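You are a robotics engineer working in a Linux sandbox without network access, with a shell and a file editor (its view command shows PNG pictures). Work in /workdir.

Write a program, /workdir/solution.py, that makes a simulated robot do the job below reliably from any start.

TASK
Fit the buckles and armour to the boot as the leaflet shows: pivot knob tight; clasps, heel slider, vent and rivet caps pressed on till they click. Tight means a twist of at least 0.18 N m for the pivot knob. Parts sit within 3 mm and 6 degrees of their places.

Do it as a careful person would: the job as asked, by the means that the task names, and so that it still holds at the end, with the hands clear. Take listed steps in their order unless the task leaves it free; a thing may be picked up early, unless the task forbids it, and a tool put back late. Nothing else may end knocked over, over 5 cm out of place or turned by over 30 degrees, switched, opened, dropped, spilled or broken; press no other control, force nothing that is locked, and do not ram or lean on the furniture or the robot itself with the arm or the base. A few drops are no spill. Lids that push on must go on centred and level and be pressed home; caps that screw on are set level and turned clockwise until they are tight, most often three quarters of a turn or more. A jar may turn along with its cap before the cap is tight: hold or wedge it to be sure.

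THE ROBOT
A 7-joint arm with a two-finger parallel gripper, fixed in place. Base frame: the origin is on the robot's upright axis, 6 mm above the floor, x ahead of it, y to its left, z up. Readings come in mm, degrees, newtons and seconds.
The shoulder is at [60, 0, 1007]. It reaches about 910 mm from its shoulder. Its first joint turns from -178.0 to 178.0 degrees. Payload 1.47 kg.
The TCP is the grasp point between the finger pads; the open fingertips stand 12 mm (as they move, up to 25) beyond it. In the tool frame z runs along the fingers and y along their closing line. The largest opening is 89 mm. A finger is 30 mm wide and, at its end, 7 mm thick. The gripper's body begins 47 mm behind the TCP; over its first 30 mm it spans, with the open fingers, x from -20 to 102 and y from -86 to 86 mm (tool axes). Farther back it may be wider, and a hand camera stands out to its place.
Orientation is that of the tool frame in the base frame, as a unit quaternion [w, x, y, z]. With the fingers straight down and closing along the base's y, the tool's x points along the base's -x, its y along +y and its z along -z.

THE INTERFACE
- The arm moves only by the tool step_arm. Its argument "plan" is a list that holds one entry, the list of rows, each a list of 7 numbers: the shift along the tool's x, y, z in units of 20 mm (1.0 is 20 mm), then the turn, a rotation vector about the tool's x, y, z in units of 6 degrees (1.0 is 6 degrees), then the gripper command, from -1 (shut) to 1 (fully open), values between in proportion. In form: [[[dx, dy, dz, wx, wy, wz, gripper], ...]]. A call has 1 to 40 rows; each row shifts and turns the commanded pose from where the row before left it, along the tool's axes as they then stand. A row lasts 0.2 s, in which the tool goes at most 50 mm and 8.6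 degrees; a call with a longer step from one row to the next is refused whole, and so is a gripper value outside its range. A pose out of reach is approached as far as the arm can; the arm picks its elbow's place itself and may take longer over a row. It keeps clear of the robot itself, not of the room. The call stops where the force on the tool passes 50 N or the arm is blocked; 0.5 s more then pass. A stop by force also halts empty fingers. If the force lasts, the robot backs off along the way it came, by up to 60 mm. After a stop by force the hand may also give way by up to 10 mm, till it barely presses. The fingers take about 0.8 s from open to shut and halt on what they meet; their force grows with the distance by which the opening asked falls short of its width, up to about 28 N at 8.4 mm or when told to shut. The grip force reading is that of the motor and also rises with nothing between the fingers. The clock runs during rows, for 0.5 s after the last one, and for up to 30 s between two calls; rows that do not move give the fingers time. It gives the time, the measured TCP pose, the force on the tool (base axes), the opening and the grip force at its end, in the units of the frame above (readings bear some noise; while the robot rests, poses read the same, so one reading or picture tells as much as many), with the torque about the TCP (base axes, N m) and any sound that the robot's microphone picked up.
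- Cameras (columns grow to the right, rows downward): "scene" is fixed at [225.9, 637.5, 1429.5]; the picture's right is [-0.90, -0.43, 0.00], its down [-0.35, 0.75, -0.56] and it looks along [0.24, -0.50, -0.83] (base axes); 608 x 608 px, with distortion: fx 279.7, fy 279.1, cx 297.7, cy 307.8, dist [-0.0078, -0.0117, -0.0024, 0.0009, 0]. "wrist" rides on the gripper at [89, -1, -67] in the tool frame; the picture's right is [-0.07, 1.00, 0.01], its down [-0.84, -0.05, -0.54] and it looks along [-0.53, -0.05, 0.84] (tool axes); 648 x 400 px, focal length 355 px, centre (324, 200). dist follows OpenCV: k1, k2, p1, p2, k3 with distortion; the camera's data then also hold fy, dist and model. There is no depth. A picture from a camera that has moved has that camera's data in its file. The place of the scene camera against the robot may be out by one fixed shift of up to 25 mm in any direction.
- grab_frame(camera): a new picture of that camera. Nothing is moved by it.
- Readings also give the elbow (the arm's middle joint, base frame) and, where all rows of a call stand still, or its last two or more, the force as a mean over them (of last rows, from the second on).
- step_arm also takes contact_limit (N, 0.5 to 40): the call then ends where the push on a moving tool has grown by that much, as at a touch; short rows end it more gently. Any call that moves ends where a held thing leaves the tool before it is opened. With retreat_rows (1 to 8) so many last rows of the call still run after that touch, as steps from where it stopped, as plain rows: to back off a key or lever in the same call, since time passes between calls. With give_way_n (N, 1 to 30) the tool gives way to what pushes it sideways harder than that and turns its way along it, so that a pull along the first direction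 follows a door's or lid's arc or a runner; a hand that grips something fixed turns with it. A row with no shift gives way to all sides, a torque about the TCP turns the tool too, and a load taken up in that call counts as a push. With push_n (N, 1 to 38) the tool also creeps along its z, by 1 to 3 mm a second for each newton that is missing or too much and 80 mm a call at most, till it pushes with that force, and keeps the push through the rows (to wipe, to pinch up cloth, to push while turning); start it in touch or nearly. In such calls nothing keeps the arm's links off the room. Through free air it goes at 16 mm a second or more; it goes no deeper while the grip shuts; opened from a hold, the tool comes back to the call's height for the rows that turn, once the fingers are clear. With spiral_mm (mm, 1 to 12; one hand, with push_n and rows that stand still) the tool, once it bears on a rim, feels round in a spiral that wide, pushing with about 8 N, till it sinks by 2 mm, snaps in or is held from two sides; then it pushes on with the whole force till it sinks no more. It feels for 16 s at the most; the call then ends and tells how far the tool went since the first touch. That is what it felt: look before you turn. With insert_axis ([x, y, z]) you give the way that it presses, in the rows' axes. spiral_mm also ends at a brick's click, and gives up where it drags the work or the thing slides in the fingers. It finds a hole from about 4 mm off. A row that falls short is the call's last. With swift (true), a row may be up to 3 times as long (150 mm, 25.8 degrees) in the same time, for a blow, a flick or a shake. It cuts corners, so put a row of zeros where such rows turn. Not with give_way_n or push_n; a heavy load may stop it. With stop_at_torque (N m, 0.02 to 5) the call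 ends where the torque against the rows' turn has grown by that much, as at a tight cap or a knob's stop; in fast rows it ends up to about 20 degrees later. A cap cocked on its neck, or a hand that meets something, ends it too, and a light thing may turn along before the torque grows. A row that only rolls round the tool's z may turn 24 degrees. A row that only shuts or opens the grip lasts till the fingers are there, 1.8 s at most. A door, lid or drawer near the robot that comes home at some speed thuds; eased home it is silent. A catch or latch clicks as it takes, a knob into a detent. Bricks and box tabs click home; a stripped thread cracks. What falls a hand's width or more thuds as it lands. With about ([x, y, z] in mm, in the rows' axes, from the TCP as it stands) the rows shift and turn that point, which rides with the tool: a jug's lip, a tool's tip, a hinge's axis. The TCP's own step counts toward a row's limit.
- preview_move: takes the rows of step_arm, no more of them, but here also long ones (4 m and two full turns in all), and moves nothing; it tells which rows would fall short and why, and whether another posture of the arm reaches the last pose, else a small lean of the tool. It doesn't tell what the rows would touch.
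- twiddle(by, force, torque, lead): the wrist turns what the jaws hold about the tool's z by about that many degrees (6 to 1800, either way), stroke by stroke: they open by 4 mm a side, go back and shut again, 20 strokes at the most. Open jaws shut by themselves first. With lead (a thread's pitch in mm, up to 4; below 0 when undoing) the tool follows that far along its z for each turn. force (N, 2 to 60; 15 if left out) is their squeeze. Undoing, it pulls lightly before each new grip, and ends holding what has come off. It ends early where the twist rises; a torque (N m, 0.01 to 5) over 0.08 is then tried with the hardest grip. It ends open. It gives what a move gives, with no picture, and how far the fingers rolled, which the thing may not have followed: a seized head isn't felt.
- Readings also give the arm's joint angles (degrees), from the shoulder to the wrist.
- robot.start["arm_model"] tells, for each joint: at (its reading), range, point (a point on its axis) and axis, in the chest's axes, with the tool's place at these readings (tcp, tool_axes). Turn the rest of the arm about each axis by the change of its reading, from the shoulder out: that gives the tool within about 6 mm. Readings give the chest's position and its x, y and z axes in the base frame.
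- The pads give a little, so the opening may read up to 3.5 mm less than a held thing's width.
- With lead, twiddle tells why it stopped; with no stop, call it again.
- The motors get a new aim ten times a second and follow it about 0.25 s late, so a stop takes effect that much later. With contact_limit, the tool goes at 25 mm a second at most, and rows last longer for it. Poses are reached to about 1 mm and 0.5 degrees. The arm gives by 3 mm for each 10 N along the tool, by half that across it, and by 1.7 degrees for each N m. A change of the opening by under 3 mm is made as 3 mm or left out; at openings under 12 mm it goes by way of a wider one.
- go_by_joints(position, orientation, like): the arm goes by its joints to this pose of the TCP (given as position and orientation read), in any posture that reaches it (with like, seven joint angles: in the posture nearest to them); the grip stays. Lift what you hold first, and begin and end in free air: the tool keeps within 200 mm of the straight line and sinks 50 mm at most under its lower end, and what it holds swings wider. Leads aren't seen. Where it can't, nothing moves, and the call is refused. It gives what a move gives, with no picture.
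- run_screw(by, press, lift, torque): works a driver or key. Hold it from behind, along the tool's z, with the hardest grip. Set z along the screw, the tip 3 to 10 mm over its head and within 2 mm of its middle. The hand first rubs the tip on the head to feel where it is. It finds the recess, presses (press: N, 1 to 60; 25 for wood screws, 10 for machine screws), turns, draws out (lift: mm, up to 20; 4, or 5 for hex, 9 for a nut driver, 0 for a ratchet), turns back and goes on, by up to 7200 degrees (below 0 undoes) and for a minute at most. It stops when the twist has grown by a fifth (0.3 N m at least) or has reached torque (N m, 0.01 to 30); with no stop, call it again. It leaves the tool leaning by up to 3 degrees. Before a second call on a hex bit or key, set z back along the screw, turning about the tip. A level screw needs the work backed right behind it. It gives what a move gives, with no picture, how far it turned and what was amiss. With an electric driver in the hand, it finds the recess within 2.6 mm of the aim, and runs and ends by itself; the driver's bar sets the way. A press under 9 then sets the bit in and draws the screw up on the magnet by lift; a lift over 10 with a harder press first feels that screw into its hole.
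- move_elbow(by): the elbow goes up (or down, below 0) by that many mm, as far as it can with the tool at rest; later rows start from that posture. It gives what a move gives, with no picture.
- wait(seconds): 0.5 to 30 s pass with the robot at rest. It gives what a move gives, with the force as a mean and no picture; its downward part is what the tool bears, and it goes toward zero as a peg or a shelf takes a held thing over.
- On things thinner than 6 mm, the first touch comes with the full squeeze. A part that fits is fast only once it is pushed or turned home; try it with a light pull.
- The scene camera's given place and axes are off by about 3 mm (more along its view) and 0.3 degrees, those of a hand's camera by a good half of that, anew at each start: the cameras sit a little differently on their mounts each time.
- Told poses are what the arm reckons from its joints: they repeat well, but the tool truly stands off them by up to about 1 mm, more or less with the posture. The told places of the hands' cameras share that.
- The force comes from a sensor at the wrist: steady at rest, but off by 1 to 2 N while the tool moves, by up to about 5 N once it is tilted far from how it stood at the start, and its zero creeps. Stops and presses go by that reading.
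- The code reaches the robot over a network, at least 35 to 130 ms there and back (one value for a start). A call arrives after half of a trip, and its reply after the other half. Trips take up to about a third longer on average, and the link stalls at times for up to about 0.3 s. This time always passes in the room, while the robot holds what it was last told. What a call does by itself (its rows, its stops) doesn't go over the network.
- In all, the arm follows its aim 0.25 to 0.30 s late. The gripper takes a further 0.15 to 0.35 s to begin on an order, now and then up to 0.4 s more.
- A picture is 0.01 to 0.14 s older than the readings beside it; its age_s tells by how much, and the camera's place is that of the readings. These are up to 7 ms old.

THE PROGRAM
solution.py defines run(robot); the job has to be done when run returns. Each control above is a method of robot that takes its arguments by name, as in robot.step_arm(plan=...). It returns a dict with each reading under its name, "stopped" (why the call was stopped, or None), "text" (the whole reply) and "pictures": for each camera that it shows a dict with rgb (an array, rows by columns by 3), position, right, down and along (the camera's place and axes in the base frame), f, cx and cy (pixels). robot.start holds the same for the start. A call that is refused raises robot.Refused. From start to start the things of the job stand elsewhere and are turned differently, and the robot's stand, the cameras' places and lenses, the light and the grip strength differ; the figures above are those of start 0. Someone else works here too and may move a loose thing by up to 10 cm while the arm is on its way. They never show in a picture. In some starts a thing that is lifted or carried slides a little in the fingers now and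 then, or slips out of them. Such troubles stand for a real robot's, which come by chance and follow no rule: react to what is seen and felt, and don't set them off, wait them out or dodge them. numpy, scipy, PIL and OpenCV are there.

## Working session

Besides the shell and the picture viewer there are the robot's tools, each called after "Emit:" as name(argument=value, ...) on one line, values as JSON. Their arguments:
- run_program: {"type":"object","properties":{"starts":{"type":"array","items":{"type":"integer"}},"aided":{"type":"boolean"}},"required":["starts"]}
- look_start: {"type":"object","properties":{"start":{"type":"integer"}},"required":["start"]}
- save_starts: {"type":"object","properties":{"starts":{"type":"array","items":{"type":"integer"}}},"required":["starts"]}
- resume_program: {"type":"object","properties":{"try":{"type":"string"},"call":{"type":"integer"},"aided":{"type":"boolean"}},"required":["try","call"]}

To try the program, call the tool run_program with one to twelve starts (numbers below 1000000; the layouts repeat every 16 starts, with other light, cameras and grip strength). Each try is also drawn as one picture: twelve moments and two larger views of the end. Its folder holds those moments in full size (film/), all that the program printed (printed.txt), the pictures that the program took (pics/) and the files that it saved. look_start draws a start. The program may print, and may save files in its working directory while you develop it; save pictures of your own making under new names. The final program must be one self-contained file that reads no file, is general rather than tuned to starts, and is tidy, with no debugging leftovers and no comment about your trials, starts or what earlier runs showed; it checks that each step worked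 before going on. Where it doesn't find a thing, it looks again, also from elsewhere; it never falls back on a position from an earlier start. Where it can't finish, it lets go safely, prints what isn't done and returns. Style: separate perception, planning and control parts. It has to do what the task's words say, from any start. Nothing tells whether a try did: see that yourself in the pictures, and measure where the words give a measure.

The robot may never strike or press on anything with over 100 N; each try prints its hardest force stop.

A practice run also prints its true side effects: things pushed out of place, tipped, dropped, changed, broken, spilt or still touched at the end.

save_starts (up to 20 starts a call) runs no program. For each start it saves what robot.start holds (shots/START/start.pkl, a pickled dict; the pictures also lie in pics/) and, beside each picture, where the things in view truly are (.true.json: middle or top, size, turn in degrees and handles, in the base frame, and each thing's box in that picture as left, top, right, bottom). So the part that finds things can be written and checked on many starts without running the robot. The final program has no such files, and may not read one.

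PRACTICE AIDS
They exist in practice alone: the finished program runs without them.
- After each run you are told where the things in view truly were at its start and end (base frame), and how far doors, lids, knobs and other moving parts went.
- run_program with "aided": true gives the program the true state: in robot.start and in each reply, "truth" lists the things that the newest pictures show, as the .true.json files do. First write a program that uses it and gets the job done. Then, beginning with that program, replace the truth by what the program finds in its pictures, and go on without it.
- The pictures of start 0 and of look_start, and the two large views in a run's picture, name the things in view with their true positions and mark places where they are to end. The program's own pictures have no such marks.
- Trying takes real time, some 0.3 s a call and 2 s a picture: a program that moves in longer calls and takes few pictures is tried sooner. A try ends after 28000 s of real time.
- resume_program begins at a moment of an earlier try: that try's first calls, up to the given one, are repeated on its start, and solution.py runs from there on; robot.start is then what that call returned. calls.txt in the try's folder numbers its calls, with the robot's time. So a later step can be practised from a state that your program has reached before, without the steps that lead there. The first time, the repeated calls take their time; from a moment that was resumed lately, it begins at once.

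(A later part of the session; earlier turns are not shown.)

```bash
cd /workdir && cat src/d_plan.py
```

```text
# ======================================================================================
# Planning
# ======================================================================================

GRASP_TILTS = (0, -12, 12, -22, 22, -30, 30, 38, 45, 52, 58)
ENOUGH_ROOM = 14.0


def azimuth(point):
    return bearing(point - SHOULDER)


def radius(point):
    return float(norm((point - SHOULDER) * FLAT))


def wrist_ring_distance(local):
    """From points in the tool frame to the ring on which the middle of the wrist lies."""
    return np.hypot(norm(local[..., :2]) - WRIST_ASIDE, local[..., 2] + WRIST_BEHIND)


def stretch(pose):
    return float(wrist_ring_distance(pose.inverse()(SHOULDER)))


def reachable(pose):
    return WRIST_REACH[0] < stretch(pose) < WRIST_REACH[1]


def within_reach(pose):
    """The pose, swung outward and at last drawn in by as much as the arm needs."""
    outward = heading(azimuth(pose.p))
    for _ in range(200):
        if stretch(pose) < WRIST_REACH[1]:
            break
        if pose.R[:, 2] @ outward < 0.85:
            pose = Pose(pose.p, turn(*np.cross(outward, UP)) @ pose.R)
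        else:
            pose = pose.shifted(-3.0 * outward)
    return pose


def wrist_setting(pose):
    """The hand's swing from the vertical and its roll, both against the arm's own plane."""
    R = turn(z=-azimuth(pose.p)) @ pose.R
    axis = np.cross(-UP, R[:, 2])
    swing = unit(axis) * np.degrees(np.arctan2(norm(axis), -R[2, 2]))
    return swing, bearing(R[:, 0] @ turn(*swing))


def strain(pose):
    """How awkward a pose is for the arm: a far roll, or a swing that straightens the wrist."""
    swing, roll = wrist_setting(pose)
    straight = np.clip((radius(pose.p) - 250) / 12, 0, 60)
    return 0.01 * abs(roll) + 0.08 * max(0.0, abs(roll) - 140) + 0.1 * max(0.0, -swing[1] - straight)


def way_through(start, last_joint, goals, step):
    """Poses along straight lines, rolling the way that keeps the last joint off its stops."""
    way = []
    swing0, roll0 = wrist_setting(start)
    roll0 = wrap(roll0 + last_joint) - last_joint
    for end in goals:
        swing1, roll1 = wrist_setting(end)
        nearest = roll0 + wrap(roll1 - roll0)
        if abs(nearest) < 190 or abs(nearest - roll0) < 20:
            roll1 = nearest
        angle = norm(swing1 - swing0) + abs(roll1 - roll0 + wrap(azimuth(end.p) - azimuth(start.p)))
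        count = int(max(norm(end.p - start.p) / step, angle / 7.5)) + 1
        for t in np.arange(1, count + 1) / count:
            p = start.p + t * (end.p - start.p)
            swing, roll = swing0 + t * (swing1 - swing0), roll0 + t * (roll1 - roll0)
            way.append(Pose(p, turn(z=azimuth(p)) @ turn(*swing) @ hand_axes(roll)))
        start, swing0, roll0 = end, swing1, roll1
    return way


def looking_at(point, axes, distance, mount):
    """The hand's pose that has the point in the middle of the wrist camera's picture."""
    return Pose(point - axes @ mount([0.0, 0.0, distance]), axes)


def solid_points(outline, bottom, top):
    """Points on the top and the walls of an upright block."""
    outline = np.float32(outline)
    rim = np.vstack([np.linspace(a, b, int(norm(b - a) / 5) + 1, endpoint=False)
                     for a, b in zip(outline, np.roll(outline, -1, axis=0))])
    cells = grid(*(np.arange(low, high, 8.0) for low, high in zip(outline.min(0), outline.max(0))))
    lid = [cell for cell in cells if cv2.pointPolygonTest(outline, tuple(cell), False) > 0]
    return np.vstack([at_height(lid, top)] + [at_height(rim, z) for z in np.arange(top, bottom, -10.0)])


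def clearance(pose, opening, points):
    """The distance from the hand and the wrist to the nearest of the points, up to 30 mm."""
    local = pose.inverse()(points)
    wrist = np.min(wrist_ring_distance(local) - WRIST_RADIUS, initial=30.0)
    local = local[(abs(local - [24, 0, -110]) < [120, 116, 170]).all(1)]
    boxes = hand_boxes(opening)
    outside = abs(local[:, None] - boxes.mean(1)) - abs(boxes[:, 1] - boxes[:, 0]) / 2
    return float(np.min(norm(np.maximum(outside, 0)) + np.minimum(outside.max(-1), 0), initial=wrist))


class Bench:
    """What is known of the table: the boot, the leaflet, the strap rest and the parts."""

    def __init__(self, boot):
        self.boot = boot
        self.fixture = boot.place(np.vstack([PINS] + [solid_points(*block) for block in FIXTURE]))
        self.leaflet = np.zeros((0, 3))
        self.rest = np.zeros((0, 3))
        self.loose = []
        self.fitted = []
        self.failed_grips = []
        self.travel_height = boot.table + 152.0 * boot.scale + 50.0

    def obstacles(self, without=None):
        parts = [part for part in self.loose if part.score > 0.55 or part in self.known(part.kind)]
        parts = [part.points for part in parts + self.fitted if not (without and part.overlaps(without))]
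        rest = [] if without and without.kind is STRAP else [self.rest]
        return np.vstack([self.fixture, self.leaflet, *rest, *parts])

    def hides(self, eye, point):
        """Whether the boot, its holder or the leaflet stands between the eye and a point."""
        ray = (eye - point) / (eye - point)[2]
        for outline, _, top in FIXTURE:
            rise = self.boot.table + (top - 12) * self.boot.scale - point[2]
            x, y, _ = self.boot.local(point + rise * ray)
            if rise > 0 and cv2.pointPolygonTest(np.float32(outline), (x, y), True) > 3:
                return True
        crossing = point + (self.leaflet[:, 2:] - point[2]) * ray
        return bool((norm(crossing - self.leaflet) < 10).any())

    def on_table(self, point):
        x, y, _ = self.boot.pose.inverse()(point)
        return -700 < x < 560 and -300 < y < 330

    def note(self, view, parts):
        """Takes newly seen parts into the list and gives those that can be real."""
        parts = [p for p in parts if self.on_table(p.centre) and not self.hides(view.camera.p, p.centre)]
        self.loose = best_apart(self.loose + parts)
        return parts

    def note_rest(self):
        """The strap rest lies under the straps, across them."""
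        cells = grid(span(38, 7.5), span(30, 7.5), [0]) * self.boot.scale
        self.rest = np.vstack([self.rest] + [strap.pose(cells) for strap in self.known(STRAP)])

    def forget(self, part):
        self.loose = [other for other in self.loose if not other.overlaps(part)]

    def update(self, part):
        self.forget(part)
        self.loose.append(part)

    def wanted(self, kind):
        return sum(k is kind for k, _ in STEPS) - sum(part.kind is kind for part in self.fitted)

    def known(self, kind):
        """The likeliest loose parts of a kind, as many as are still to be fitted."""
        parts = sorted((part for part in self.loose if part.kind is kind), key=lambda part: -part.score)
        return parts[:self.wanted(kind)]

    def missing(self, kinds):
        return [kind for kind in kinds if sum(p.score > 0.45 for p in self.known(kind)) < self.wanted(kind)]

    def bare_pins(self):
        return [n for n, pin in enumerate(self.boot.pins) if not any(part.covers(pin) for part in self.fitted)]

    def has_failed(self, pose):
        return any(norm(pose.p - grip.p) < 5 and pose.angle_to(grip) < 10 for grip in self.failed_grips)

    def seat(self, place):
        return self.boot.pose @ Pose(place.p * self.boot.scale, place.R)

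    def way_up(self, pose):
        """Poses from the given one back along the fingers, then up to the travel height."""
        if pose.p[2] > self.travel_height - 10.0:
            return [pose]
        way = [pose @ Pose([0.0, 0.0, -back]) for back in (20.0, 45.0)]
        heights = np.arange(self.travel_height, way[-1].p[2], -30.0)[::-1]
        return [within_reach(p) for p in way + [way[-1].at_height(z) for z in heights]]


def viewpoint(bench, points, height, mount):
    """An easy pose at the given height that shows the points as nearly from above as can be."""
    middle = points.mean(0)
    options = []
    for yaw, tilt, aside in product(span(150, 50), range(0, 70, 8), span(0.3, 0.3)):
        axes = hand_axes(azimuth(middle) + yaw, tilt)
        ray, eye = unit(axes @ mount.R @ [aside, -0.18, 1.0]), axes @ mount.p
        pose = Pose(middle - eye - ray * (middle[2] - eye[2] - height) / ray[2], axes)
        if reachable(pose):
            slant = np.degrees(np.arccos(-ray[2]))
            options.append((0.004 * slant ** 2 + 2 * strain(pose) + abs(aside), pose))
    best, least = None, np.inf
    for cost, pose in sorted(options, key=lambda option: option[0]):
        if cost < least and clearance(pose, FULL_OPENING, bench.leaflet) > 25:
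            cost += 30 * np.mean([bench.hides(pose(mount.p), point) for point in points])
            if cost < least:
                best, least = pose, cost
    return best


@dataclass(frozen=True)
class Grasp:
    """A way to take a part: the hand's turn against it, its tilt and its sideways lean."""

    yaw: float
    along: float
    width: float
    spare: float
    tilt: float = 0.0
    lean: float = 0.0
    doubt: float = 0.0

    @property
    def opening(self):
        return min(self.width + self.spare, FULL_OPENING)

    def pose(self, part, tips):
        """The hand's pose with the fingers' lowest corner that far over the part's underside."""
        yaw = part.pose.yaw + self.yaw
        axes = turn(*(self.lean * heading(yaw))) @ hand_axes(yaw, self.tilt)
        corner = -np.sign(self.tilt) * FINGER_HALF_WIDTH
        back = corner * max(0.0, 1 - abs(self.tilt) / 45) ** 2 * heading(yaw)
        dip = (self.opening / 2 + FINGER_THICKNESS) * abs(np.sin(np.radians(self.lean)))
        spot = part.pose([self.along, 0.0, 0.0]) + back + (tips + dip) * UP
        return Pose(spot - axes @ [corner, 0.0, fingertip(self.width)], axes)


def fitting_grasps(part):
    """Upright grasps in which a part can go straight to its seat."""
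    shape = part.kind.shape
    yaws = (0, 180) if shape.period else range(0, 360, 15)
    return [Grasp(yaw, part.kind.grip_x * part.scale, shape.size[1] * part.scale, spare)
            for yaw, spare in product(yaws, (18.0, 9.0))]


def moving_grasps(part):
    """Any grasp that will do to move a part to a better place."""
    shape = part.kind.shape
    (length, width, height), middle = shape.size * part.scale, shape.centre[0] * part.scale
    if shape.period:
        ends = (0.0,) if part.kind is GUARD else (0.0, 0.3 * length, -0.3 * length)
        holds = [(yaw + skew, along, (width + 20 * abs(heading(skew)[1])) / heading(skew)[0], abs(skew))
                 for yaw, skew, along in product((0, 180), span(30, 15), ends)]
        holds += [(yaw + skew, middle, abs(heading(skew)[:2]) @ [length, width], 5 + abs(skew))
                  for yaw, skew in product((90, 270), span(15, 15))]
    else:
        holds = [(yaw, 0.0, width, 0) for yaw in range(0, 360, 15)]
    grasps = []
    for (yaw, along, across, skew), tilt, spare in product(holds, GRASP_TILTS, (16.0, 8.0)):
        lean = np.degrees(np.arcsin(max(0.8 * height - 4.5, 0) / (across + spare / 2 + FINGER_THICKNESS)))
        doubt = 0.2 * skew + 0.1 * abs(tilt) + 0.1 * abs(along - middle)
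        if across < FULL_OPENING - 8:
            grasps += [Grasp(yaw, along, across, spare, tilt, side * lean, doubt + 5 * abs(side))
                       for side in ((-1, 0, 1) if lean > 3 else (0,))]
    return grasps


def best_grasp(bench, part, grasps, least):
    """The grasp that keeps best clear of everything, or None if none keeps the least distance."""
    points = bench.obstacles(without=part)
    points = points[norm((points - part.centre) * FLAT) < 400]
    best, best_merit = None, -np.inf
    for grasp in sorted(grasps, key=lambda g: g.doubt):
        pose = grasp.pose(part, 1.0)
        ease = 0.25 * grasp.spare - grasp.doubt - strain(pose)
        if ease + ENOUGH_ROOM < best_merit or not reachable(pose) or bench.has_failed(pose):
            continue
        room = min(clearance(pose, grasp.opening, points), ENOUGH_ROOM)
        if room >= least and ease + room > best_merit and all(
                clearance(above, grasp.opening, points) >= least for above in bench.way_up(pose)):
            best, best_merit = grasp, ease + room
    return best


def squared_up(held):
    """A part in an upright grasp, as the flat pads have turned and centred it."""
    yaw = 0 if held.pose.R[0, 0] > 0 or not held.kind.shape.period else 180
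    return replace(held, pose=Pose(held.pose.p * [1, 0, 1], hand_axes(yaw).T))


def free_spot(bench, part, hold, opening):
    """The hand's pose that lays a held part where it can be taken upright with room to spare."""
    points = bench.obstacles(without=part)
    spots = bench.boot.pose(grid(np.arange(-500, 360, 15), np.arange(-190, 150, 15), [0]))
    room = cKDTree(points[:, :2]).query(spots[:, :2])[0] - part.kind.shape.size[0] / 2
    tall = cKDTree(points[points[:, 2] > bench.boot.table + 40, :2]).query(spots[:, :2])[0]
    reach = norm((spots - SHOULDER) * FLAT)
    merit = (np.minimum(room, 35) + np.minimum(tall, 105) - 0.05 * norm(spots - part.centre)
             - 0.5 * np.maximum(0, abs(reach - 530) - 140))
    for spot in spots[np.argsort(-merit)[:120]]:
        for spin in (0, 30, -30, 60, -60, 90, -90):
            yaw = part.pose.yaw + wrap(azimuth(spot) - azimuth(part.centre)) + spin
            pose = level(spot, yaw) @ Pose(-part.kind.shape.centre * FLAT) @ hold.inverse()
            if reachable(pose) and all(clearance(p, opening, points) > 8 for p in [pose] + bench.way_up(pose)):
                return pose
    return None


def turned_seat(bench, kind, seat, hold, opening):
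    """Of the turns in which a held part fits its seat, the one that suits the hand best."""
    period = kind.shape.period or 15
    points = bench.obstacles()
    points = points[(points[:, 2] > seat.p[2] + 2) & (norm((points - seat.p) * FLAT) > 5)]

    def merit(option):
        hand = option @ hold.inverse()
        return min(clearance(hand, opening, points), ENOUGH_ROOM) - 3 * strain(hand)

    return max((seat @ level([0, 0, 0], yaw) for yaw in np.arange(0, 360, period)), key=merit)
```

```bash
cd /workdir && cat src/e1_arm.py src/e2_look.py
```

```text
# ======================================================================================
# Control: the arm
# ======================================================================================


class Trouble(Exception):
    """Something that spoils the present attempt."""


class Slipped(Trouble):
    """The held part has left the fingers."""


class Arm:
    """Moves the hand to poses in the base frame and keeps the latest readings."""

    def __init__(self, robot):
        self.robot = robot
        self.grip = 1.0
        self.correction = Pose()
        self.clicked = False
        self.read(robot.start)
        self.told_mount = self.pose.inverse() @ self.look().told

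    @property
    def mount(self):
        return self.told_mount @ self.correction

    def read(self, reply, aim=None):
        """Takes in the readings, and keeps track of the commanded pose round which they scatter."""
        w, x, y, z = reply["orientation"]
        self.pose = Pose(reply["position"], Rotation.from_quat([x, y, z, w]).as_matrix())
        self.opening = float(reply["gripper_width"])
        self.squeeze = float(reply["finger_force"])
        self.joints = np.array(reply["joint angles"], float)
        self.clicked |= any(sound in str(reply.get("heard")) for sound in ("snap", "click"))
        there = aim and not reply["stopped"] and self.is_at(aim, 1.5)
        self.aim = aim.towards(self.pose, 0.25) if there else self.pose
        if "left the tool" in str(reply["stopped"]):
            raise Slipped("it slipped out of the fingers")
        return reply["stopped"]

    def is_at(self, pose, within):
        return norm(pose.p - self.pose.p) < within and pose.angle_to(self.pose) < within

    def look(self):
        picture = self.robot.grab_frame(camera="wrist")["pictures"]["wrist"]
        return View(picture, self.pose, self.opening, self.correction)

    def steps(self, way):
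        """Rows for step_arm, each with the pose at which it ends."""
        here = self.aim
        for goal in way:
            start = here
            count = int(max(norm(goal.p - here.p) / 48.0, here.angle_to(goal) / 8.3)) + 1
            for k in range(count):
                there = start.towards(goal, (k + 1) / count)
                move, here = here.inverse() @ there, there
                yield [*(move.p / 20.0).tolist(), *(turn_vector(move.R) / 6.0).tolist(), self.grip], there

    def follow(self, way, **options):
        """Goes through the poses; tells why it stopped early, or None."""
        rows, aims = zip(*self.steps(way))
        for first in range(0, len(rows), 40):
            reply = self.robot.step_arm(plan=[list(rows[first:first + 40])], **options)
            aim = aims[:first + 40][-1]
            if self.read(reply, aim) or not self.is_at(aim, 15.0):
                return reply["stopped"] or "the arm fell short"
        return None

    def go(self, *goals, step=40.0, **options):
        """A move through free air."""
        stop = self.follow(way_through(self.aim, self.joints[6], goals, step), **options)
        if stop:
            raise Trouble(stop)

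    def feel(self, goal, force, step=1.0):
        """Creeps to the goal; tells whether it touched something on the way."""
        count = int(norm(goal.p - self.aim.p) / step) + 1
        way = [self.aim.towards(goal, (k + 1) / count) for k in range(count)]
        return self.follow(way, contact_limit=force) is not None

    def set_opening(self, opening):
        self.grip = float(np.clip(2 * opening / FULL_OPENING - 1, -1, 1))
        self.follow([self.aim])

    def push(self, force, rows=3, **options):
        self.read(self.robot.step_arm(plan=[[[0.0] * 6 + [self.grip]] * rows], push_n=force, **options))

    def twist(self, angle, torque):
        """Screws in what is between the fingers; gives the angle turned and whether it is tight."""
        reply = self.robot.twiddle(by=angle, force=20, torque=torque, lead=KNOB_LEAD)
        return float(reply["fingers rolled"]), "torque asked" in str(self.read(reply))

    def go_elbow_up(self, goal):
        """Goes by the joints into the posture that has the elbow over the arm's line."""
        x, y, z, w = Rotation.from_matrix(goal.R).as_quat().tolist()
        like = [azimuth(goal.p), 0.0, 0.0, 110.0, 0.0, 60.0, -wrist_setting(goal)[1]]
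        self.read(self.robot.go_by_joints(position=goal.p.tolist(), orientation=[w, x, y, z], like=like), goal)

    def travel(self, goal):
        """A move high over the table, which ends with the elbow up."""
        self.go(goal)
        if abs(self.joints[2]) > 12:
            self.go_elbow_up(goal)


# ======================================================================================
# Control: looking around
# ======================================================================================

# Places in the boot's frame, with the hand's turn and tilt, from which the pins are measured.
PIN_VIEWS = (((-165, 20), 0, 26), ((-165, 20), 0, 0), ((-130, 20), -80, 0), ((10, 0), -80, 0),
             ((60, -110), -80, 0), ((50, -120), 0, 0), ((30, -30), 0, 26), ((20, 0), 0, 0),
             ((20, -20), 80, 0), ((-130, 20), 80, 0))
# Places round the boot that are looked at in search of parts.
SEARCH_PLACES = ((-430, 20), (-430, -150), (-170, -130), (220, -160), (230, 0), (210, 130))
NOOKS = ((125, -30), (125, -150), (380, -100), (380, 100), (125, 70), (10, -110), (-90, -60),
         (-220, -65), (-100, -220), (-300, -60), (-560, -130), (-560, 50), (-320, 70), (0, 110), (-160, 100))


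def ready_pose(direction):
    return Pose(SHOULDER + 420 * heading(direction) + 30 * UP, hand_axes(direction, 10))


def sight_boot(arm, place):
    """Looks for the boot at a place and makes sure of it from a second point of view."""
    z = SHOULDER[2] - 130.0
    direction = azimuth(place)
    spot = at_height(place, z) - 30 * heading(direction)
    arm.travel(within_reach(looking_at(spot, hand_axes(direction, 30), 320, arm.mount)))
    first = arm.look()
    pins = match_pins(first, z)
    if not pins:
        return None
    boot = rough_boot(first, pins, z)
    spot = boot.place([-40, -50, SEAT])
    arm.travel(within_reach(looking_at(spot, hand_axes(azimuth(spot), 10), 300, arm.mount)))
    second = arm.look()
    again = match_pins(second, z)
    if len(pins) + len(again) < 16:
        return None
    boot, _, error = adjust_boot(boot, [(first, pins), (second, again)])
    return boot if error < 1.5 and 0.8 < boot.scale < 1.2 else None


def find_boot(arm):
    """Tries what the fixed camera suggests, then every direction."""
    ahead = azimuth(arm.pose.p)
    arm.go_elbow_up(ready_pose(ahead))
    scene = View(arm.robot.grab_frame(camera="scene")["pictures"]["scene"])
    likely = [place for place in dark_places(scene) if abs(wrap(azimuth(place) - ahead)) < 80]
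    sweep = [SHOULDER + 570 * heading(ahead + side) for side in sorted(span(100, 20), key=abs)]
    for place in likely + sweep:
        boot = abs(azimuth(place)) < 165 and sight_boot(arm, place)
        if boot:
            return boot
    raise Trouble("the boot was not found")


def measure_boot(arm, boot):
    """Measures the boot from close by, and with it the wrist camera's mounting."""
    sightings = []
    for spot, yaw, tilt in PIN_VIEWS:
        axes = hand_axes(boot.pose.yaw + 90 + yaw, tilt)
        arm.go(within_reach(looking_at(boot.place([*spot, SEAT + 11]), axes, 190, arm.mount)))
        view = arm.look()
        sightings.append((view, boot.measure(view, reach=4.0)))
        if len(sightings) > 1:
            boot, arm.correction, error = adjust_boot(boot, sightings)
    if error > 1.0 or sum(len(pins) for _, pins in sightings) < 25:
        raise Trouble("the boot could not be measured")
    return boot


class Lookout:
    """Keeps the bench up to date by looking at it."""

    def __init__(self, arm, bench):
        self.arm, self.bench = arm, bench

    def measure_leaflet(self):
        """Takes overlapping pictures along the far side of the boot."""
        boot, views = self.bench.boot, []
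        for x in (-170, -250, -330, -410, -90, -10, 70, 150):
            spot = boot.place([x, -20, 0])
            axes = hand_axes(azimuth(spot), 40)
            self.arm.travel(within_reach(Pose(at_height(spot, self.bench.travel_height + 90), axes)))
            views.append(self.arm.look())
            leaflet = find_leaflet(views, boot) if len(views) > 2 else None
            if leaflet is not None:
                self.bench.leaflet = leaflet
                return

    def look_at(self, points, rise=0.0):
        pose = viewpoint(self.bench, points, self.bench.travel_height + rise, self.arm.mount)
        if pose is None:
            raise Trouble("there is no way to look at it")
        self.arm.travel(pose)
        return self.arm.look()

    def scan(self, view, centre, reach):
        bench = self.bench
        kinds = [kind for kind in KINDS if bench.wanted(kind)]
        return bench.note(view, find_parts(view, kinds, bench.boot.table, bench.boot.scale, centre, reach))

    def search(self, places, kinds, rise=70.0):
        """Looks at place after place till no part of these kinds is missing."""
        for place in places:
            if not self.bench.missing(kinds):
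                return
            spot = self.bench.boot.place([*place, 5])
            self.scan(self.look_at(spot[None], rise), spot, 120 + 2 * rise)

    def survey(self):
        self.measure_leaflet()
        self.search(SEARCH_PLACES, KINDS)
        self.search(NOOKS, KINDS, rise=15.0)
        self.bench.note_rest()

    def confirm(self, part):
        """Looks at a part and its neighbours again; gives it as it lies now, or None."""
        bench = self.bench
        view = self.look_at(part.corners[::len(part.corners) // 8])
        for other in list(bench.loose):
            if other is part or (norm(other.centre - part.centre) < 70 and view.sees(other.corners).all()
                                 and not bench.hides(view.camera.p, other.centre)):
                bench.forget(other)
        found = [p for p in self.scan(view, part.centre, 150) if p.kind is part.kind]
        found = [p for p in found if norm(p.centre - part.centre) < 25]
        return max(found, key=lambda p: p.score, default=None)

    def locate(self, kind):
        """A loose part of this kind, just seen."""
        for _ in range(6):
            if not self.bench.known(kind):
                self.search(SEARCH_PLACES + NOOKS, [kind])
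            known = self.bench.known(kind)
            if not known:
                break
            part = self.confirm(known[0])
            if part:
                return part
        raise Trouble("it was not found")
```

```bash
cd /workdir && cat src/e3_job.py; cat x_log.py x3.py build.py tr.sh vw.py ed.py
```

```text
# ======================================================================================
# Control: fetching parts
# ======================================================================================

SOFT_SQUEEZE = 1.8    # by this much the opening falls short of a soft part's width


class Picker:
    """Takes parts off the table and lays them back."""

    def __init__(self, arm, bench, lookout):
        self.arm, self.bench, self.lookout = arm, bench, lookout
        self.held = None    # the part in the hand, in the tool frame

    def rise(self):
        self.arm.go(*self.bench.way_up(self.arm.aim))

    def approach(self, part, grasp):
        """Brings the open hand close to a part; gives the part as it shows from there."""
        way = self.bench.way_up(grasp.pose(part, 1.0))
        self.arm.set_opening(grasp.opening)
        self.arm.travel(way[-1])
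        self.arm.go(*way[:0:-1])
        view = self.arm.look()
        seen = refit(view, part)
        trace('near', seen.score, looks_right(view, seen), seen.pose.p - part.pose.p, view.sees(part.corners).mean())
        if seen.score < 0.3:
            raise Trouble("it is no longer where it was")
        return seen

    def grip(self, part, grasp):
        """Feels for the surface beside the part, and shuts the fingers just over it."""
        arm, tips = self.arm, part.kind.grip_z * part.scale
        arm.go(grasp.pose(part, 1.0) @ Pose([0, 0, -25]))
        arm.go(grasp.pose(part, 3.0), step=4.0, contact_limit=4.0)
        touched = arm.feel(arm.aim.lifted(part.pose.p[2] - 4 - lowest_tip(arm.aim, arm.opening)), 2.5)
        surface = lowest_tip(arm.pose, arm.opening) - part.pose.p[2] if touched else 0.0
        trace('touch', touched, surface)
        if surface > 3.5:
            raise Trouble("the fingers met something")
        arm.go(grasp.pose(part, surface + tips))
        arm.set_opening(grasp.width - SOFT_SQUEEZE if part.kind.soft else 0.0)
        trace('grip', arm.opening - grasp.width, arm.squeeze)
        if arm.opening < 0.6 * grasp.width or arm.squeeze < 2.0:
            arm.set_opening(grasp.opening)
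            raise Trouble("the fingers missed it")

    def take(self, part, grasp):
        self.bench.failed_grips.append(grasp.pose(part, 1.0))
        part = self.approach(part, grasp)
        self.grip(part, grasp)
        self.bench.failed_grips.pop()
        self.bench.forget(part)
        self.held = part.moved(self.arm.pose.inverse())
        self.rise()

    def let_go(self):
        self.held = None
        self.arm.set_opening(self.arm.opening + 8.0)

    def put_down(self):
        """Lays the held part on a free place of the table."""
        arm, held = self.arm, self.held
        spot = free_spot(self.bench, held.moved(arm.pose), held.pose, arm.opening + 8.0)
        if spot is None:
            raise Trouble("there is no room to lay it down")
        way = self.bench.way_up(spot)
        arm.travel(way[-1])
        arm.go(*way[::-1])
        arm.feel(spot.lifted(4), 3.0, step=3.0) or arm.feel(spot.lifted(-3), 3.0)
        self.bench.update(replace(held.moved(arm.pose), score=1.0))
        self.let_go()
        self.rise()

    def fetch(self, kind):
        """Ends with a part of this kind upright in the hand, moving it first if need be."""
        for _ in range(4):
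            part = self.lookout.locate(kind)
            grasp = best_grasp(self.bench, part, fitting_grasps(part), 4.0)
            if grasp:
                self.take(part, grasp)
                if abs(self.arm.opening - grasp.width) < 1.5:
                    self.held = squared_up(self.held)
                    return
            else:
                grasp = best_grasp(self.bench, part, moving_grasps(part), 2.0)
                trace('move', grasp)
                if grasp is None:
                    self.bench.failed_grips.clear()
                    raise Trouble("the hand can't get at it")
                self.take(part, grasp)
            self.put_down()
        raise Trouble("it could not be taken upright")


# ======================================================================================
# Control: fitting parts
# ======================================================================================

HOME = 2.0           # a part that stops nearer than this over its seat is on its pins
PRESS = 38.0
KNOB_TORQUE = 0.26   # N m; tight is 0.18


class Fitter:
    """Brings the held part to its seat, fastens it and checks it."""

    def __init__(self, arm, bench, picker):
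        self.arm, self.bench, self.picker = arm, bench, picker
        self.drifts = []    # places on the boot, each with how far off the arm's readings were there

    def drift(self, view, seat):
        """By how much the bare pins near a seat show off their places."""
        boot, held = self.bench.boot, self.picker.held.moved(view.tool)
        bare = [n for n in self.bench.bare_pins() if not hides(view, held, boot.pins[n], 6.0)]
        offsets = [view.on_plane(pixel, boot.pins[n, 2]) - boot.pins[n]
                   for n, pixel in boot.measure(view, 2.0, bare).items()]
        trace('pins', [(o @ view.tool.R)[:2].round(1).tolist() for o in offsets])
        offsets = [offset for offset in offsets if norm(offset) < 1.8]
        if offsets:
            self.drifts.insert(0, (seat.p, np.median(offsets, axis=0)))
        return min(self.drifts, key=lambda d: norm(d[0] - seat.p), default=(None, np.zeros(3)))[1]

    def line_up(self, seat):
        """Looks at the held part and the pins; gives the hand's pose with the part at home."""
        arm, held = self.arm, self.picker.held
        hover = (seat @ held.pose.inverse()) @ Pose([-25, 0, -42])
        arm.travel(hover.at_height(max(hover.p[2], self.bench.travel_height)))
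        arm.go(hover)
        view = arm.look()
        seen = refit_held(view, held)
        trace('hover', seen.score, held.pose.p, seen.pose.p[0] - held.pose.p[0], truth_of(held.moved(view.tool), view.tool))
        if seen.score < 0.3 or norm(seen.pose.p - held.pose.p) > 1.8:
            raise Trouble("it has slid in the fingers")
        self.picker.held = held = replace(held, pose=held.pose.towards(seen.pose, 0.4))
        return (seat @ held.pose.inverse()).shifted(self.drift(view, seat))

    def gap(self, goal):
        trace('gap', goal.inverse()(self.arm.pose.p))
        return self.arm.pose.p[2] - goal.p[2]

    def lower(self, goal, force):
        self.arm.go(goal.lifted(42), goal.lifted(31))
        self.arm.feel(goal.lifted(-4), force)

    def lay(self, goal):
        """Lowers a part over its pins, feeling round for them if it stops on their heads."""
        self.lower(goal, 3.0 if self.picker.held.kind.soft else 6.0)
        for _ in range(2):
            if self.gap(goal) > HOME:
                self.arm.push(10, spiral_mm=3)
        if self.gap(goal) > HOME:
            raise Trouble("it does not go over its pins")
        self.picker.let_go()

    def press(self, goal):
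        """Presses a part till it clicks: in the grip, then with the shut fingertips."""
        arm, held = self.arm, self.picker.held
        arm.clicked = False
        self.lower(goal, 6.0)
        self.gap(goal)
        if not arm.clicked:
            arm.push(PRESS, spiral_mm=3)
        if self.gap(goal) > HOME and not arm.clicked:
            raise Trouble("it does not go over its pins")
        self.picker.let_go()
        if not arm.clicked:
            top = held.moved(goal).corners[:, 2].max()
            above = goal.at_height(top + fingertip(0.0) + 10)
            arm.go(above)
            arm.set_opening(0.0)
            arm.feel(above.lifted(-12), 4.0)
            arm.push(PRESS, rows=8)
        if not arm.clicked:
            raise Trouble("it did not click")

    def screw(self, goal):
        """Sets the knob on its stud and turns it till it is tight."""
        self.lower(goal, 6.0)
        gap = self.gap(goal)
        self.picker.held = None
        for _ in range(8):
            angle, tight = self.arm.twist(720, KNOB_TORQUE)
            gap -= KNOB_LEAD * angle / 360
            trace('screw', angle, tight, gap)
            if tight:
                return
            self.arm.go(Pose(goal.lifted(max(gap - 1.0, 0.0)).p, self.arm.aim.R), contact_limit=8.0)
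        raise Trouble("it did not come tight")

    def check(self, part):
        """Looks whether the part lies on its seat."""
        self.arm.go(self.arm.aim.lifted(50))
        view = self.arm.look()
        seen = refit(view.halved, part, reach=2.0, spin=4.0)
        trace('check', seen.score, (seen.pose.p - part.pose.p) @ view.tool.R, wrap(seen.pose.yaw - part.pose.yaw), truth_of(part, view.tool))

    def fit(self, kind, place):
        self.picker.fetch(kind)
        seat = turned_seat(self.bench, kind, self.bench.seat(place), self.picker.held.pose, self.arm.opening + 8)
        goal = self.line_up(seat)
        {"laid": self.lay, "pressed": self.press, "screwed": self.screw}[kind.fastening](goal)
        part = Part(kind, seat, self.bench.boot.scale)
        self.check(part)
        self.bench.fitted.append(part)
        self.picker.rise()


def run(robot):
    arm = Arm(robot)
    bench = Bench(measure_boot(arm, find_boot(arm)))
    lookout = Lookout(arm, bench)
    picker = Picker(arm, bench, lookout)
    fitter = Fitter(arm, bench, picker)
    lookout.survey()
    for kind, place in STEPS:
        trace('=====', kind.name)
        for _ in range(4):
            try:
                picker.rise()
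                if picker.held:
                    picker.put_down()
                fitter.fit(kind, place)
                break
            except Trouble as why:
                print(kind.name, why)
                trace('TROUBLE', why)
                if isinstance(why, Slipped):
                    picker.held = None
                    arm.set_opening(FULL_OPENING)
                    picker.rise()
                    lookout.search([bench.boot.local(arm.pose.p)[:2]], [kind])
                    trace('fell', [(t['centre'], t['tilt'], bench.boot.local(t['centre'])) for t in TRUTH['now'] if t['name'] == kind.name])
                if 'not found' in str(why):
                    break
    picker.rise()
import pickle, sys, time
LOG=[]; TRUTH={}; G={}
np.set_printoptions(precision=2,suppress=True,linewidth=170)
_f=open('trace.txt','w')
def trace(*a): print(*a,file=_f,flush=True)
def _l(self):
    y=self.robot.grab_frame(camera="wrist")
    tag='/'.join(sys._getframe(k).f_code.co_name for k in (2,1))
    LOG.append(dict(tag=tag,call=G.get('n'),pic=y['pictures']['wrist'],truth=y.get('truth'),corr=(self.correction.p,self.correction.R),read={k:v for k,v in self.reply.items() if k not in('pictures','truth','text')}))
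    TRUTH['now']=y.get('truth') or []
    return View(y['pictures']['wrist'], self.pose, self.opening, self.correction)
Arm.look=_l
_r=Arm.read
def _rd(self,reply,aim=None):
    self.reply=reply; return _r(self,reply,aim)
Arm.read=_rd
_mb=measure_boot
def measure_boot(arm,boot):
    b=_mb(arm,boot); LOG[0]['boot']=(b.pose.p,b.pose.yaw,b.scale); trace('boot',b.pose.p,round(b.pose.yaw,2),round(b.scale,4),arm.correction.p,turn_vector(arm.correction.R)); return b
class Spy:
    STD=('clock','position','orientation','force:','ft_torque','gripper_width','finger_force','joint angles','elbow','joints allow','chest','truth','mean force')
    def __init__(s,r): s.r=r; s.start=r.start; s.Refused=r.Refused; G['n']=0
    def __getattr__(s,name):
        def f(**k):
            G['n']+=1; y=getattr(s.r,name)(**k)
            st=[sys._getframe(i).f_code.co_name for i in (3,2,1)]
            if name=='grab_frame': trace('#%d pic %d'%(G['n'],len(LOG))); return y
            o={a:b for a,b in k.items() if a not in('plan','position','orientation','like')}
            ex=' | '.join(l for l in y['text'].split('\n') if not l.startswith(s.STD))
            ex=ex.replace('the force on the tool changed by as much as was asked','touch').split('; the commanded')[0]+(' | '+ex.split('| ')[-1] if '; the commanded' in ex and '; the commanded' not in ex.split('| ')[-1] else '')
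            trace('#%d'%G['n'],'/'.join(st[:2]),len(k.get('plan',[[]])[0]),o or '',y.get('position'),'F',y.get('force'),'w',y.get('gripper_width'),y.get('finger_force'),np.round(y.get('joint angles',[0])).astype(int).tolist(),ex)
            return y
        return f
def logged(run):
    def f(robot):
        try: run(Spy(robot))
        finally: pickle.dump(LOG,open('log.pkl','wb'))
    return f
def truth_of(part,tool):
    c=[t for t in TRUTH['now'] if t['name']==part.kind.name and norm(t['centre']-part.centre)<22]
    return 'T %s tilt %s'%(((c[0]['centre']-part.centre)@tool.R).round(1),c[0]['tilt']) if c else 'T none'
run=logged(run)
import sys,glob
def build(extra=(),out='solution.py'):
    s=''.join(open(f).read() for f in sorted(glob.glob('/workdir/src/*.py')))
    for e in extra: s+='\n\n'+open(e).read()
    open('/workdir/'+out,'w').write(s.rstrip('\n')+'\n')
if __name__=='__main__': build(sys.argv[1:]); build((),'sol.py')
#!/bin/bash
# tr.sh run_start [regex]
sed -n '/=====/,$p' /workdir/runs/${1/_/_start}/trace.txt | grep -E "${2:-^[^#]|spiral|lead|heard}" | sed -E 's/([0-9]\.[0-9]{2})[0-9]+/\1/g; s/np.float64//g; s/ +/ /g' | cut -c1-${3:-300}
import sys
from dv import *
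L=pickle.load(open(glob.glob(f'runs/{sys.argv[1]}*/log.pkl')[0] if '_' not in sys.argv[1] else f'runs/{sys.argv[1].replace("_","_start")}/log.pkl','rb'))
ims=[]
for a in sys.argv[2:]:
    im=L[int(a)]['pic']['rgb'].astype('u1').copy(); cv2.putText(im,a,(4,16),0,.6,(0,255,0)); ims.append(im)
save('a',tile(ims,2 if len(ims)<5 else 3))
def sub(f,a,b):
    f='/workdir/src/'+f+'.py'; s=open(f).read(); assert s.count(a)==1,(f,a,s.count(a)); open(f,'w').write(s.replace(a,b))
```

```bash
cd /workdir && cat dv.py; cat t8.py; ls runs; ls runs/018_start3; ls runs/018_start3/film; ls shots | head -30
```

```text
import numpy as np, cv2, pickle
from scipy.spatial.transform import Rotation as Rot
np.set_printoptions(precision=2,suppress=True,linewidth=170)
def proj(c,P):
    P=np.asarray(P,float)-c['position']; z=P@c['along']
    return np.stack([c['cx']+c['f']*(P@c['right'])/z,c['cy']+c['f']*(P@c['down'])/z],-1)
def ray(c,u,v): return c['along']+c['right']*(u-c['cx'])/c['f']+c['down']*(v-c['cy'])/c['f']
def onz(c,u,v,z):
    d=ray(c,u,v); return c['position']+d*(z-c['position'][2])/d[2]
def tool(r):
    q=r['orientation']; return np.array(r['position']),Rot.from_quat([*q[1:],q[0]]).as_matrix()
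def tile(ims,n):
    h=max(i.shape[0] for i in ims);w=max(i.shape[1] for i in ims)
    ims=[np.pad(i,((0,h-i.shape[0]),(0,w-i.shape[1]),(0,0))) for i in ims]; ims+=[ims[0]*0]*(-len(ims)%n)
    return np.vstack([np.hstack(ims[i:i+n]) for i in range(0,len(ims),n)])
def save(n,im): cv2.imwrite(f'/workdir/v/{n}.png',np.ascontiguousarray(im[:,:,::-1]))
import glob,json
DATA={int(p.split('start')[1].split('/')[0]):p for p in sorted(glob.glob('/workdir/runs/00[567]_start*/log.pkl'))}
def load(path):
    import sol
    L=pickle.load(open(DATA.get(path,path),'rb')); c=sol.Pose(*L[-1]['corr']); V=[]; T={}
    for l in L:
        v=sol.View(l['pic'],sol.Pose(*tool(l['read'])),l['read']['gripper_width'],c); v.tag=l['tag']; v.log=l; V.append(v)
        for t in l['truth'] or []: T[(t['name'],tuple(t['centre']))]=t
    p,y,s=L[0]['boot']
    return sol.Boot(sol.level(p,y),s),V,list(T.values())
def truth_pose(t,b):
    import sol
    k={k.name:k for k in sol.KINDS}.get(t['name'])
    if not k: return None,None
    return k,sol.level([*t['centre'][:2],b.table+k.rest_z*b.scale],t['yaw']+(0 if k is sol.GUARD else 90))@sol.Pose(-k.shape.centre*sol.FLAT*b.scale)
from t6 import *
import time
for i in sorted(DATA):
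    b,V,T=load(i); B=Bench(b); T=[t for t in T if truth_pose(t,b)[0]]
    B.loose=[Part(*truth_pose(t,b),b.scale) for t in T]; out=[]; B.note_rest()
    for k,_ in STEPS:
        P=[p for p in B.loose if p.kind is k]
        if not P: continue
        G=[best_grasp(B,p,fitting_grasps(p),4) for p in P]; j=np.argmax([g is not None for g in G]); p=P[j]
        if not G[j]:
            t=time.time(); g=best_grasp(B,p,moving_grasps(p),2)
            f=g and free_spot(B,p,g.pose(p,1).inverse()@p.pose,g.opening)
            out.append('%s r%d '%(p.kind.name.replace(' slider','').split()[-1],radius(p.centre))+('NONE' if not g else 'y%d t%d l%d a%d c%d d%s'%(g.yaw,g.tilt,g.lean,g.along,clearance(g.pose(p,1),g.opening,B.obstacles(p)),f and int(norm(f.p-p.centre)))))
        B.loose.remove(p)
    print(i,' | '.join(out))
002_start0
004_start0
005_start5
005_start9
006_start1
006_start10
006_start11
006_start12
006_start13
006_start14
006_start2
006_start3
006_start4
006_start6
006_start7
006_start8
007_start0
008_start0
009_start0
009_start11
009_start15
009_start5
010_start0
011_start0
012_start0
013_start16
013_start2
014_start16
015_start16
016_start16
017_start16
018_start16
018_start2
018_start3
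018_start4
019_start16
calls.txt
film
film.png
log.pkl
pics
printed.txt
solution.py
trace.txt
00_0s.png
01_32s.png
02_80s.png
03_124s.png
04_190s.png
05_273s.png
06_439s.png
07_607s.png
08_794s.png
09_988s.png
10_1154s.png
11_1346s.png
0
1
10
1005
11
12
13
14
15
16
17
2
21
3
32
37
4
5
6
7
8
9
```

```bash
cd /workdir && ls runs/*.png | tail -5; ./tr.sh 018_3 '.' 220 | sed -n '/pivot knob/,/air vent/p' | tail -32
```

```text
#498 approach/go 6 [678.6, 27.0, 818.3] F [-0.8, 0.1, -0.3] w 43.9 0.1 [8, 38, -6, 88, 5, 54, 0] 
#499 pic 91
near 0.83 False [-0.03 -0.21 0. ] 1.0
#500 grip/go 1 [678.4, 27.0, 799.2] F [-0.7, -0.1, -0.1] w 43.9 0.0 [8, 40, -6, 89, 5, 51, 0] 
#501 grip/go 6 {'contact_limit': 4.0} [678.8, 27.0, 775.1] F [-0.9, -0.2, -0.3] w 43.9 0.1 [7, 42, -6, 89, 5, 49, -1] 
#502 grip/feel 9 {'contact_limit': 2.5} [678.6, 27.2, 771.7] F [-0.7, -0.2, 0.2] w 43.9 0.1 [7, 42, -6, 89, 5, 48, -1] stopped in row 7: touch
touch True 0.24
#503 grip/go 1 [678.0, 26.4, 776.2] F [-0.7, 0.2, -0.2] w 43.9 0.0 [7, 42, -6, 90, 5, 49, 0] 
#504 grip/set_opening 1 [678.3, 27.0, 776.1] F [-0.6, -0.1, -0.1] w 25.9 27.8 [7, 42, -6, 90, 6, 49, -1] 
grip -0.27 27.8
#505 rise/go 7 [678.6, 25.9, 946.6] F [-0.6, 0.2, -0.3] w 25.9 27.8 [7, 31, -6, 79, 4, 71, 0] 
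#506 travel/go 8 [530.0, 306.7, 954.2] F [-0.4, -0.2, -0.1] w 25.9 27.8 [27, 18, 7, 96, -2, 66, 4] 
#507 line_up/go 1 [529.6, 307.0, 954.0] F [-0.5, 0.1, -0.4] w 25.9 28.2 [27, 18, 7, 96, -2, 66, 4] 
#508 pic 92
hover 0.75 [ 0.21 0. 28.16] 0.50 T [0.2 0.2 0.7] tilt 0
pins [[-0.2, 0.1], [-0.1, 0.1], [-0.3, 0.1], [-0.2, 0.1], [-0.5, 0.3], [2.2, -1.2]]
#509 lower/go 2 [550.5, 318.9, 943.0] F [-0.5, 0.6, -0.2] w 25.9 27.9 [27, 24, 7, 90, -3, 67, 4] 
#510 lower/feel 36 {'contact_limit': 6.0} [550.3, 319.7, 919.0] F [-0.4, 0.1, 0.2] w 25.9 27.6 [27, 25, 7, 92, -3, 63, 4] stopped in row 29: touch
gap [ 0.21 -0.29 -7.16]
#511 fit/screw 0 {'by': 720, 'force': 20, 'torque': 0.26, 'lead': 1.0} [550.5, 319.5, 916.4] F [-0.7, 0.2, -0.4] w 39.1 0.0 [24, 25, 11, 94, -5, 62, 6] fingers rolled: 720.0 | strokes: 6
screw 720.0 False 5.16
#512 screw/go 1 {'contact_limit': 8.0} [550.5, 319.5, 916.4] F [-0.7, 0.2, -0.3] w 25.9 27.5 [24, 24, 11, 94, -5, 62, 6] 
#513 fit/screw 0 {'by': 720, 'force': 20, 'torque': 0.26, 'lead': 1.0} [551.2, 319.2, 914.6] F [-0.8, 0.3, -0.1] w 39.1 0.1 [22, 25, 13, 94, -6, 62, 6] fingers rolled: 720.0 | strokes: 6
screw 720.0 False 3.16
#514 screw/go 1 {'contact_limit': 8.0} [550.1, 319.4, 914.9] F [-0.7, 0.4, 0.1] w 25.9 28.2 [23, 24, 13, 94, -6, 62, 6] 
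#515 fit/screw 0 {'by': 720, 'force': 20, 'torque': 0.26, 'lead': 1.0} [551.7, 319.4, 913.6] F [-0.7, 0.3, -0.2] w 38.9 0.1 [27, 24, 8, 94, -3, 61, 42] fingers rolled: 625.0 | strokes: 6 | stopped: the twist at the wrist
screw 625.0 True 1.42
#516 check/go 2 [552.1, 319.1, 963.7] F [-0.7, 0.2, -0.2] w 0.0 22.3 [26, 22, 8, 89, -3, 68, 42] 
#517 pic 93
check 0.87 [-1.04 -0.03 -0.01] 0.0 T [ 0.2 -0.3 -0.5] tilt 0
#518 rise/go 1 [552.0, 319.1, 963.4] F [-0.8, 0.2, -0.2] w 0.0 22.6 [26, 22, 8, 89, -3, 68, 42] 
===== air ventls: cannot access 'runs/*.png': No such file or directory
```

View /workdir/runs/018_start3/film.png

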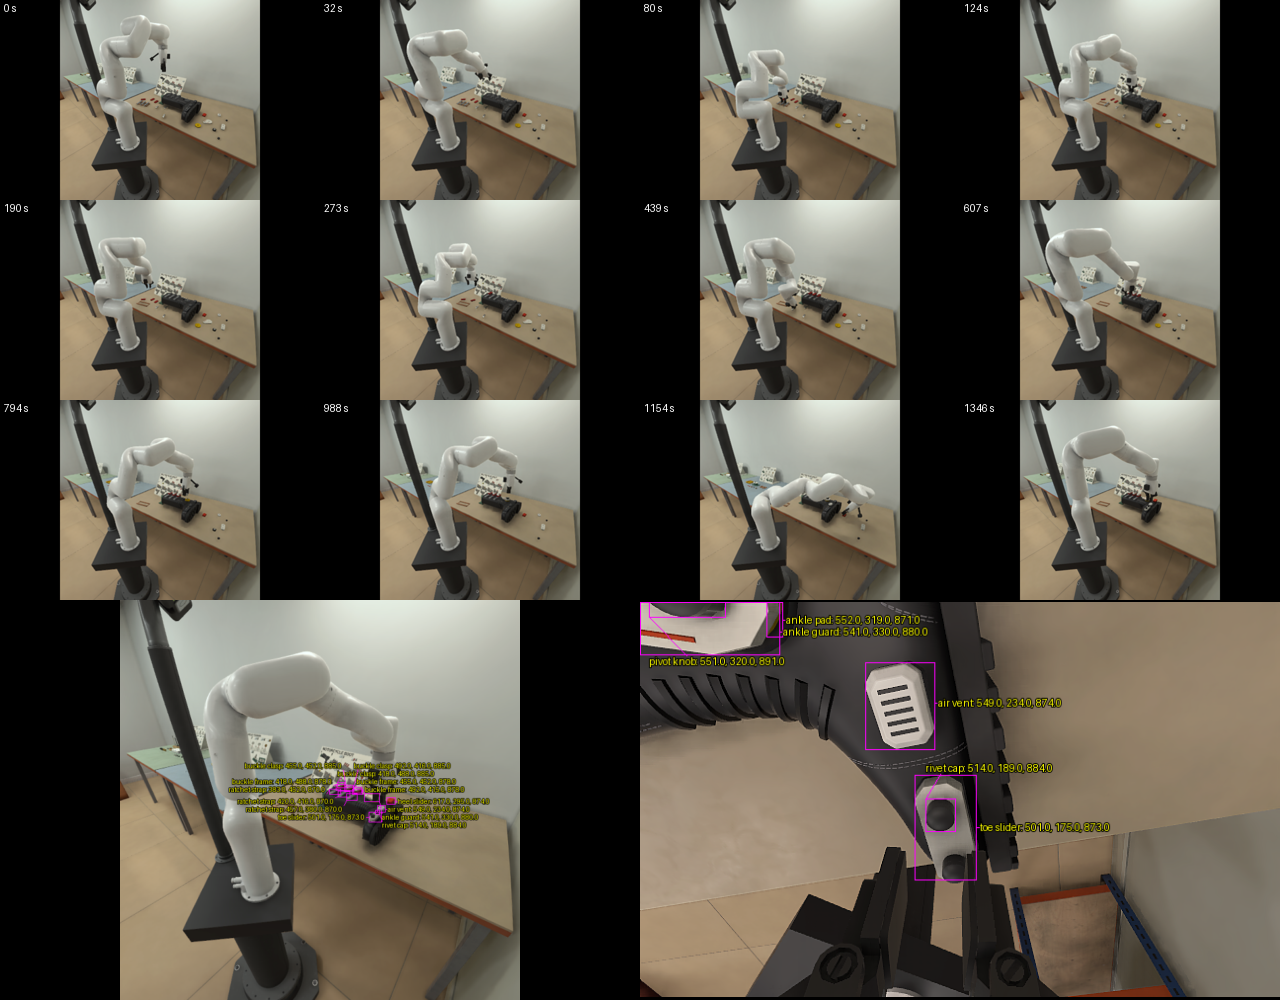

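```bash
cd /workdir && for s in 16 2 3 4; do echo "--- $s"; cat runs/018_start$s/printed.txt | cut -c1-200 | head -20; done; ./tr.sh 018_16 '.' 260 | sed -n '/pivot knob/,/air vent/p' | sed -n '14,36p'
```

```text
--- 16
ratchet strap it has slid in the fingers
ratchet strap it is no longer where it was
ratchet strap it is no longer where it was
ratchet strap it is no longer where it was
pivot knob stopped in row 1: the force on the tool changed by as much as was asked; the commanded pose now lies on the row's line, as far along as the tool got
pivot knob it was not found
toe slider it slipped out of the fingers
--- 2
ratchet strap it has slid in the fingers
ratchet strap it is no longer where it was
ratchet strap it is no longer where it was
ratchet strap it is no longer where it was
ratchet strap it is no longer where it was
ratchet strap the fingers missed it
rivet cap it has slid in the fingers
rivet cap it has slid in the fingers
rivet cap it has slid in the fingers
rivet cap it has slid in the fingers
--- 3
buckle frame it slipped out of the fingers
buckle frame it slipped out of the fingers
buckle frame it is no longer where it was
buckle clasp it has slid in the fingers
buckle clasp it has slid in the fingers
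ankle pad the fingers missed it
air vent the arm fell short
air vent it was not found
--- 4
buckle frame it slipped out of the fingers
buckle clasp it was not found
touch True 1.45
#418 grip/go 1 [590.8, -80.1, 763.1] F [-0.3, 0.0, -0.6] w 43.6 0.0 [-7, 30, -2, 113, 1, 37, 5] 
#419 grip/set_opening 1 [590.6, -80.5, 763.2] F [-0.1, -0.2, -0.2] w 25.9 27.8 [-7, 30, -2, 113, 1, 37, 5] 
grip -0.10 27.8
#420 rise/go 7 [591.0, -80.4, 931.5] F [0.1, 0.0, -0.4] w 25.9 27.5 [-6, 14, -2, 105, 1, 61, 6] 
#421 travel/go 10 [515.3, 292.6, 940.0] F [0.1, -0.3, -0.3] w 25.9 28.1 [17, 16, 17, 102, -5, 63, 8] 
#422 line_up/travel 0 [514.7, 292.4, 940.6] F [0.0, -0.1, -0.2] w 25.9 27.7 [32, 15, 1, 103, 0, 62, 4] 
#423 line_up/go 1 [514.7, 292.9, 940.8] F [-0.1, -0.2, -0.5] w 25.9 27.9 [32, 15, 1, 103, 0, 62, 4] 
#424 pic 92
hover 0.81 [-0.22 -0. 29.54] -0.50 T [0.5 0. 0.1] tilt 0
pins [[-0.1, 0.2], [-0.0, 0.2], [0.1, 0.2], [0.2, 0.1], [-0.5, 0.3], [1.9, -0.6]]
#425 lower/go 2 [537.1, 305.0, 929.0] F [0.1, -0.4, -0.3] w 25.9 28.0 [32, 20, 1, 97, 0, 62, 4] 
#426 lower/feel 35 {'contact_limit': 6.0} [536.5, 304.5, 904.9] F [1.0, 0.0, -3.7] w 25.9 28.1 [32, 21, 1, 100, -1, 59, 4] stopped in row 24: touch
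gap [-0.66 0.05 -6.83]
#427 fit/screw 0 {'by': 720, 'force': 20, 'torque': 0.26, 'lead': 1.0} [535.1, 305.1, 910.9] F [-0.1, -0.3, -0.4] w 0.0 22.4 [27, 21, 7, 99, -3, 60, -14] fingers rolled: 160.0 | strokes: 2 | stopped: the grip shut on nothing
screw 160.0 False 6.38
#428 screw/go 1 {'contact_limit': 8.0} [537.0, 305.6, 907.6] F [-2.3, -1.1, 6.0] w 0.0 22.8 [27, 22, 7, 99, -3, 60, -14] 
#429 fit/screw 0 {'by': 720, 'force': 20, 'torque': 0.26, 'lead': 1.0} [536.0, 304.9, 907.6] F [-0.3, -0.4, 0.1] w 0.0 22.9 [27, 21, 7, 99, -3, 60, -14] fingers rolled: 0.0 | strokes: 0 | stopped: the jaws are shut, and hold nothing
screw 0.0 False 6.38
#430 screw/go 1 {'contact_limit': 8.0} [537.0, 305.3, 907.7] F [-2.3, -0.9, 5.8] w 0.0 22.8 [27, 22, 7, 99, -3, 60, -14] 
#431 fit/screw 0 {'by': 720, 'force': 20, 'torque': 0.26, 'lead': 1.0} [535.9, 304.8, 907.7] F [-0.2, -0.4, 0.3] w 0.0 22.5 [27, 21, 7, 99, -3, 60, -14] fingers rolled: 0.0 | strokes: 0 | stopped: the jaws are shut, and hold nothing
screw 0.0 False 6.38
#432 screw/go 1 {'contact_limit': 8.0} [537.2, 305.1, 907.6] F [-1.9, -1.0, 5.8] w 0.0 23.2 [27, 22, 7, 99, -3, 60, -14] 
```

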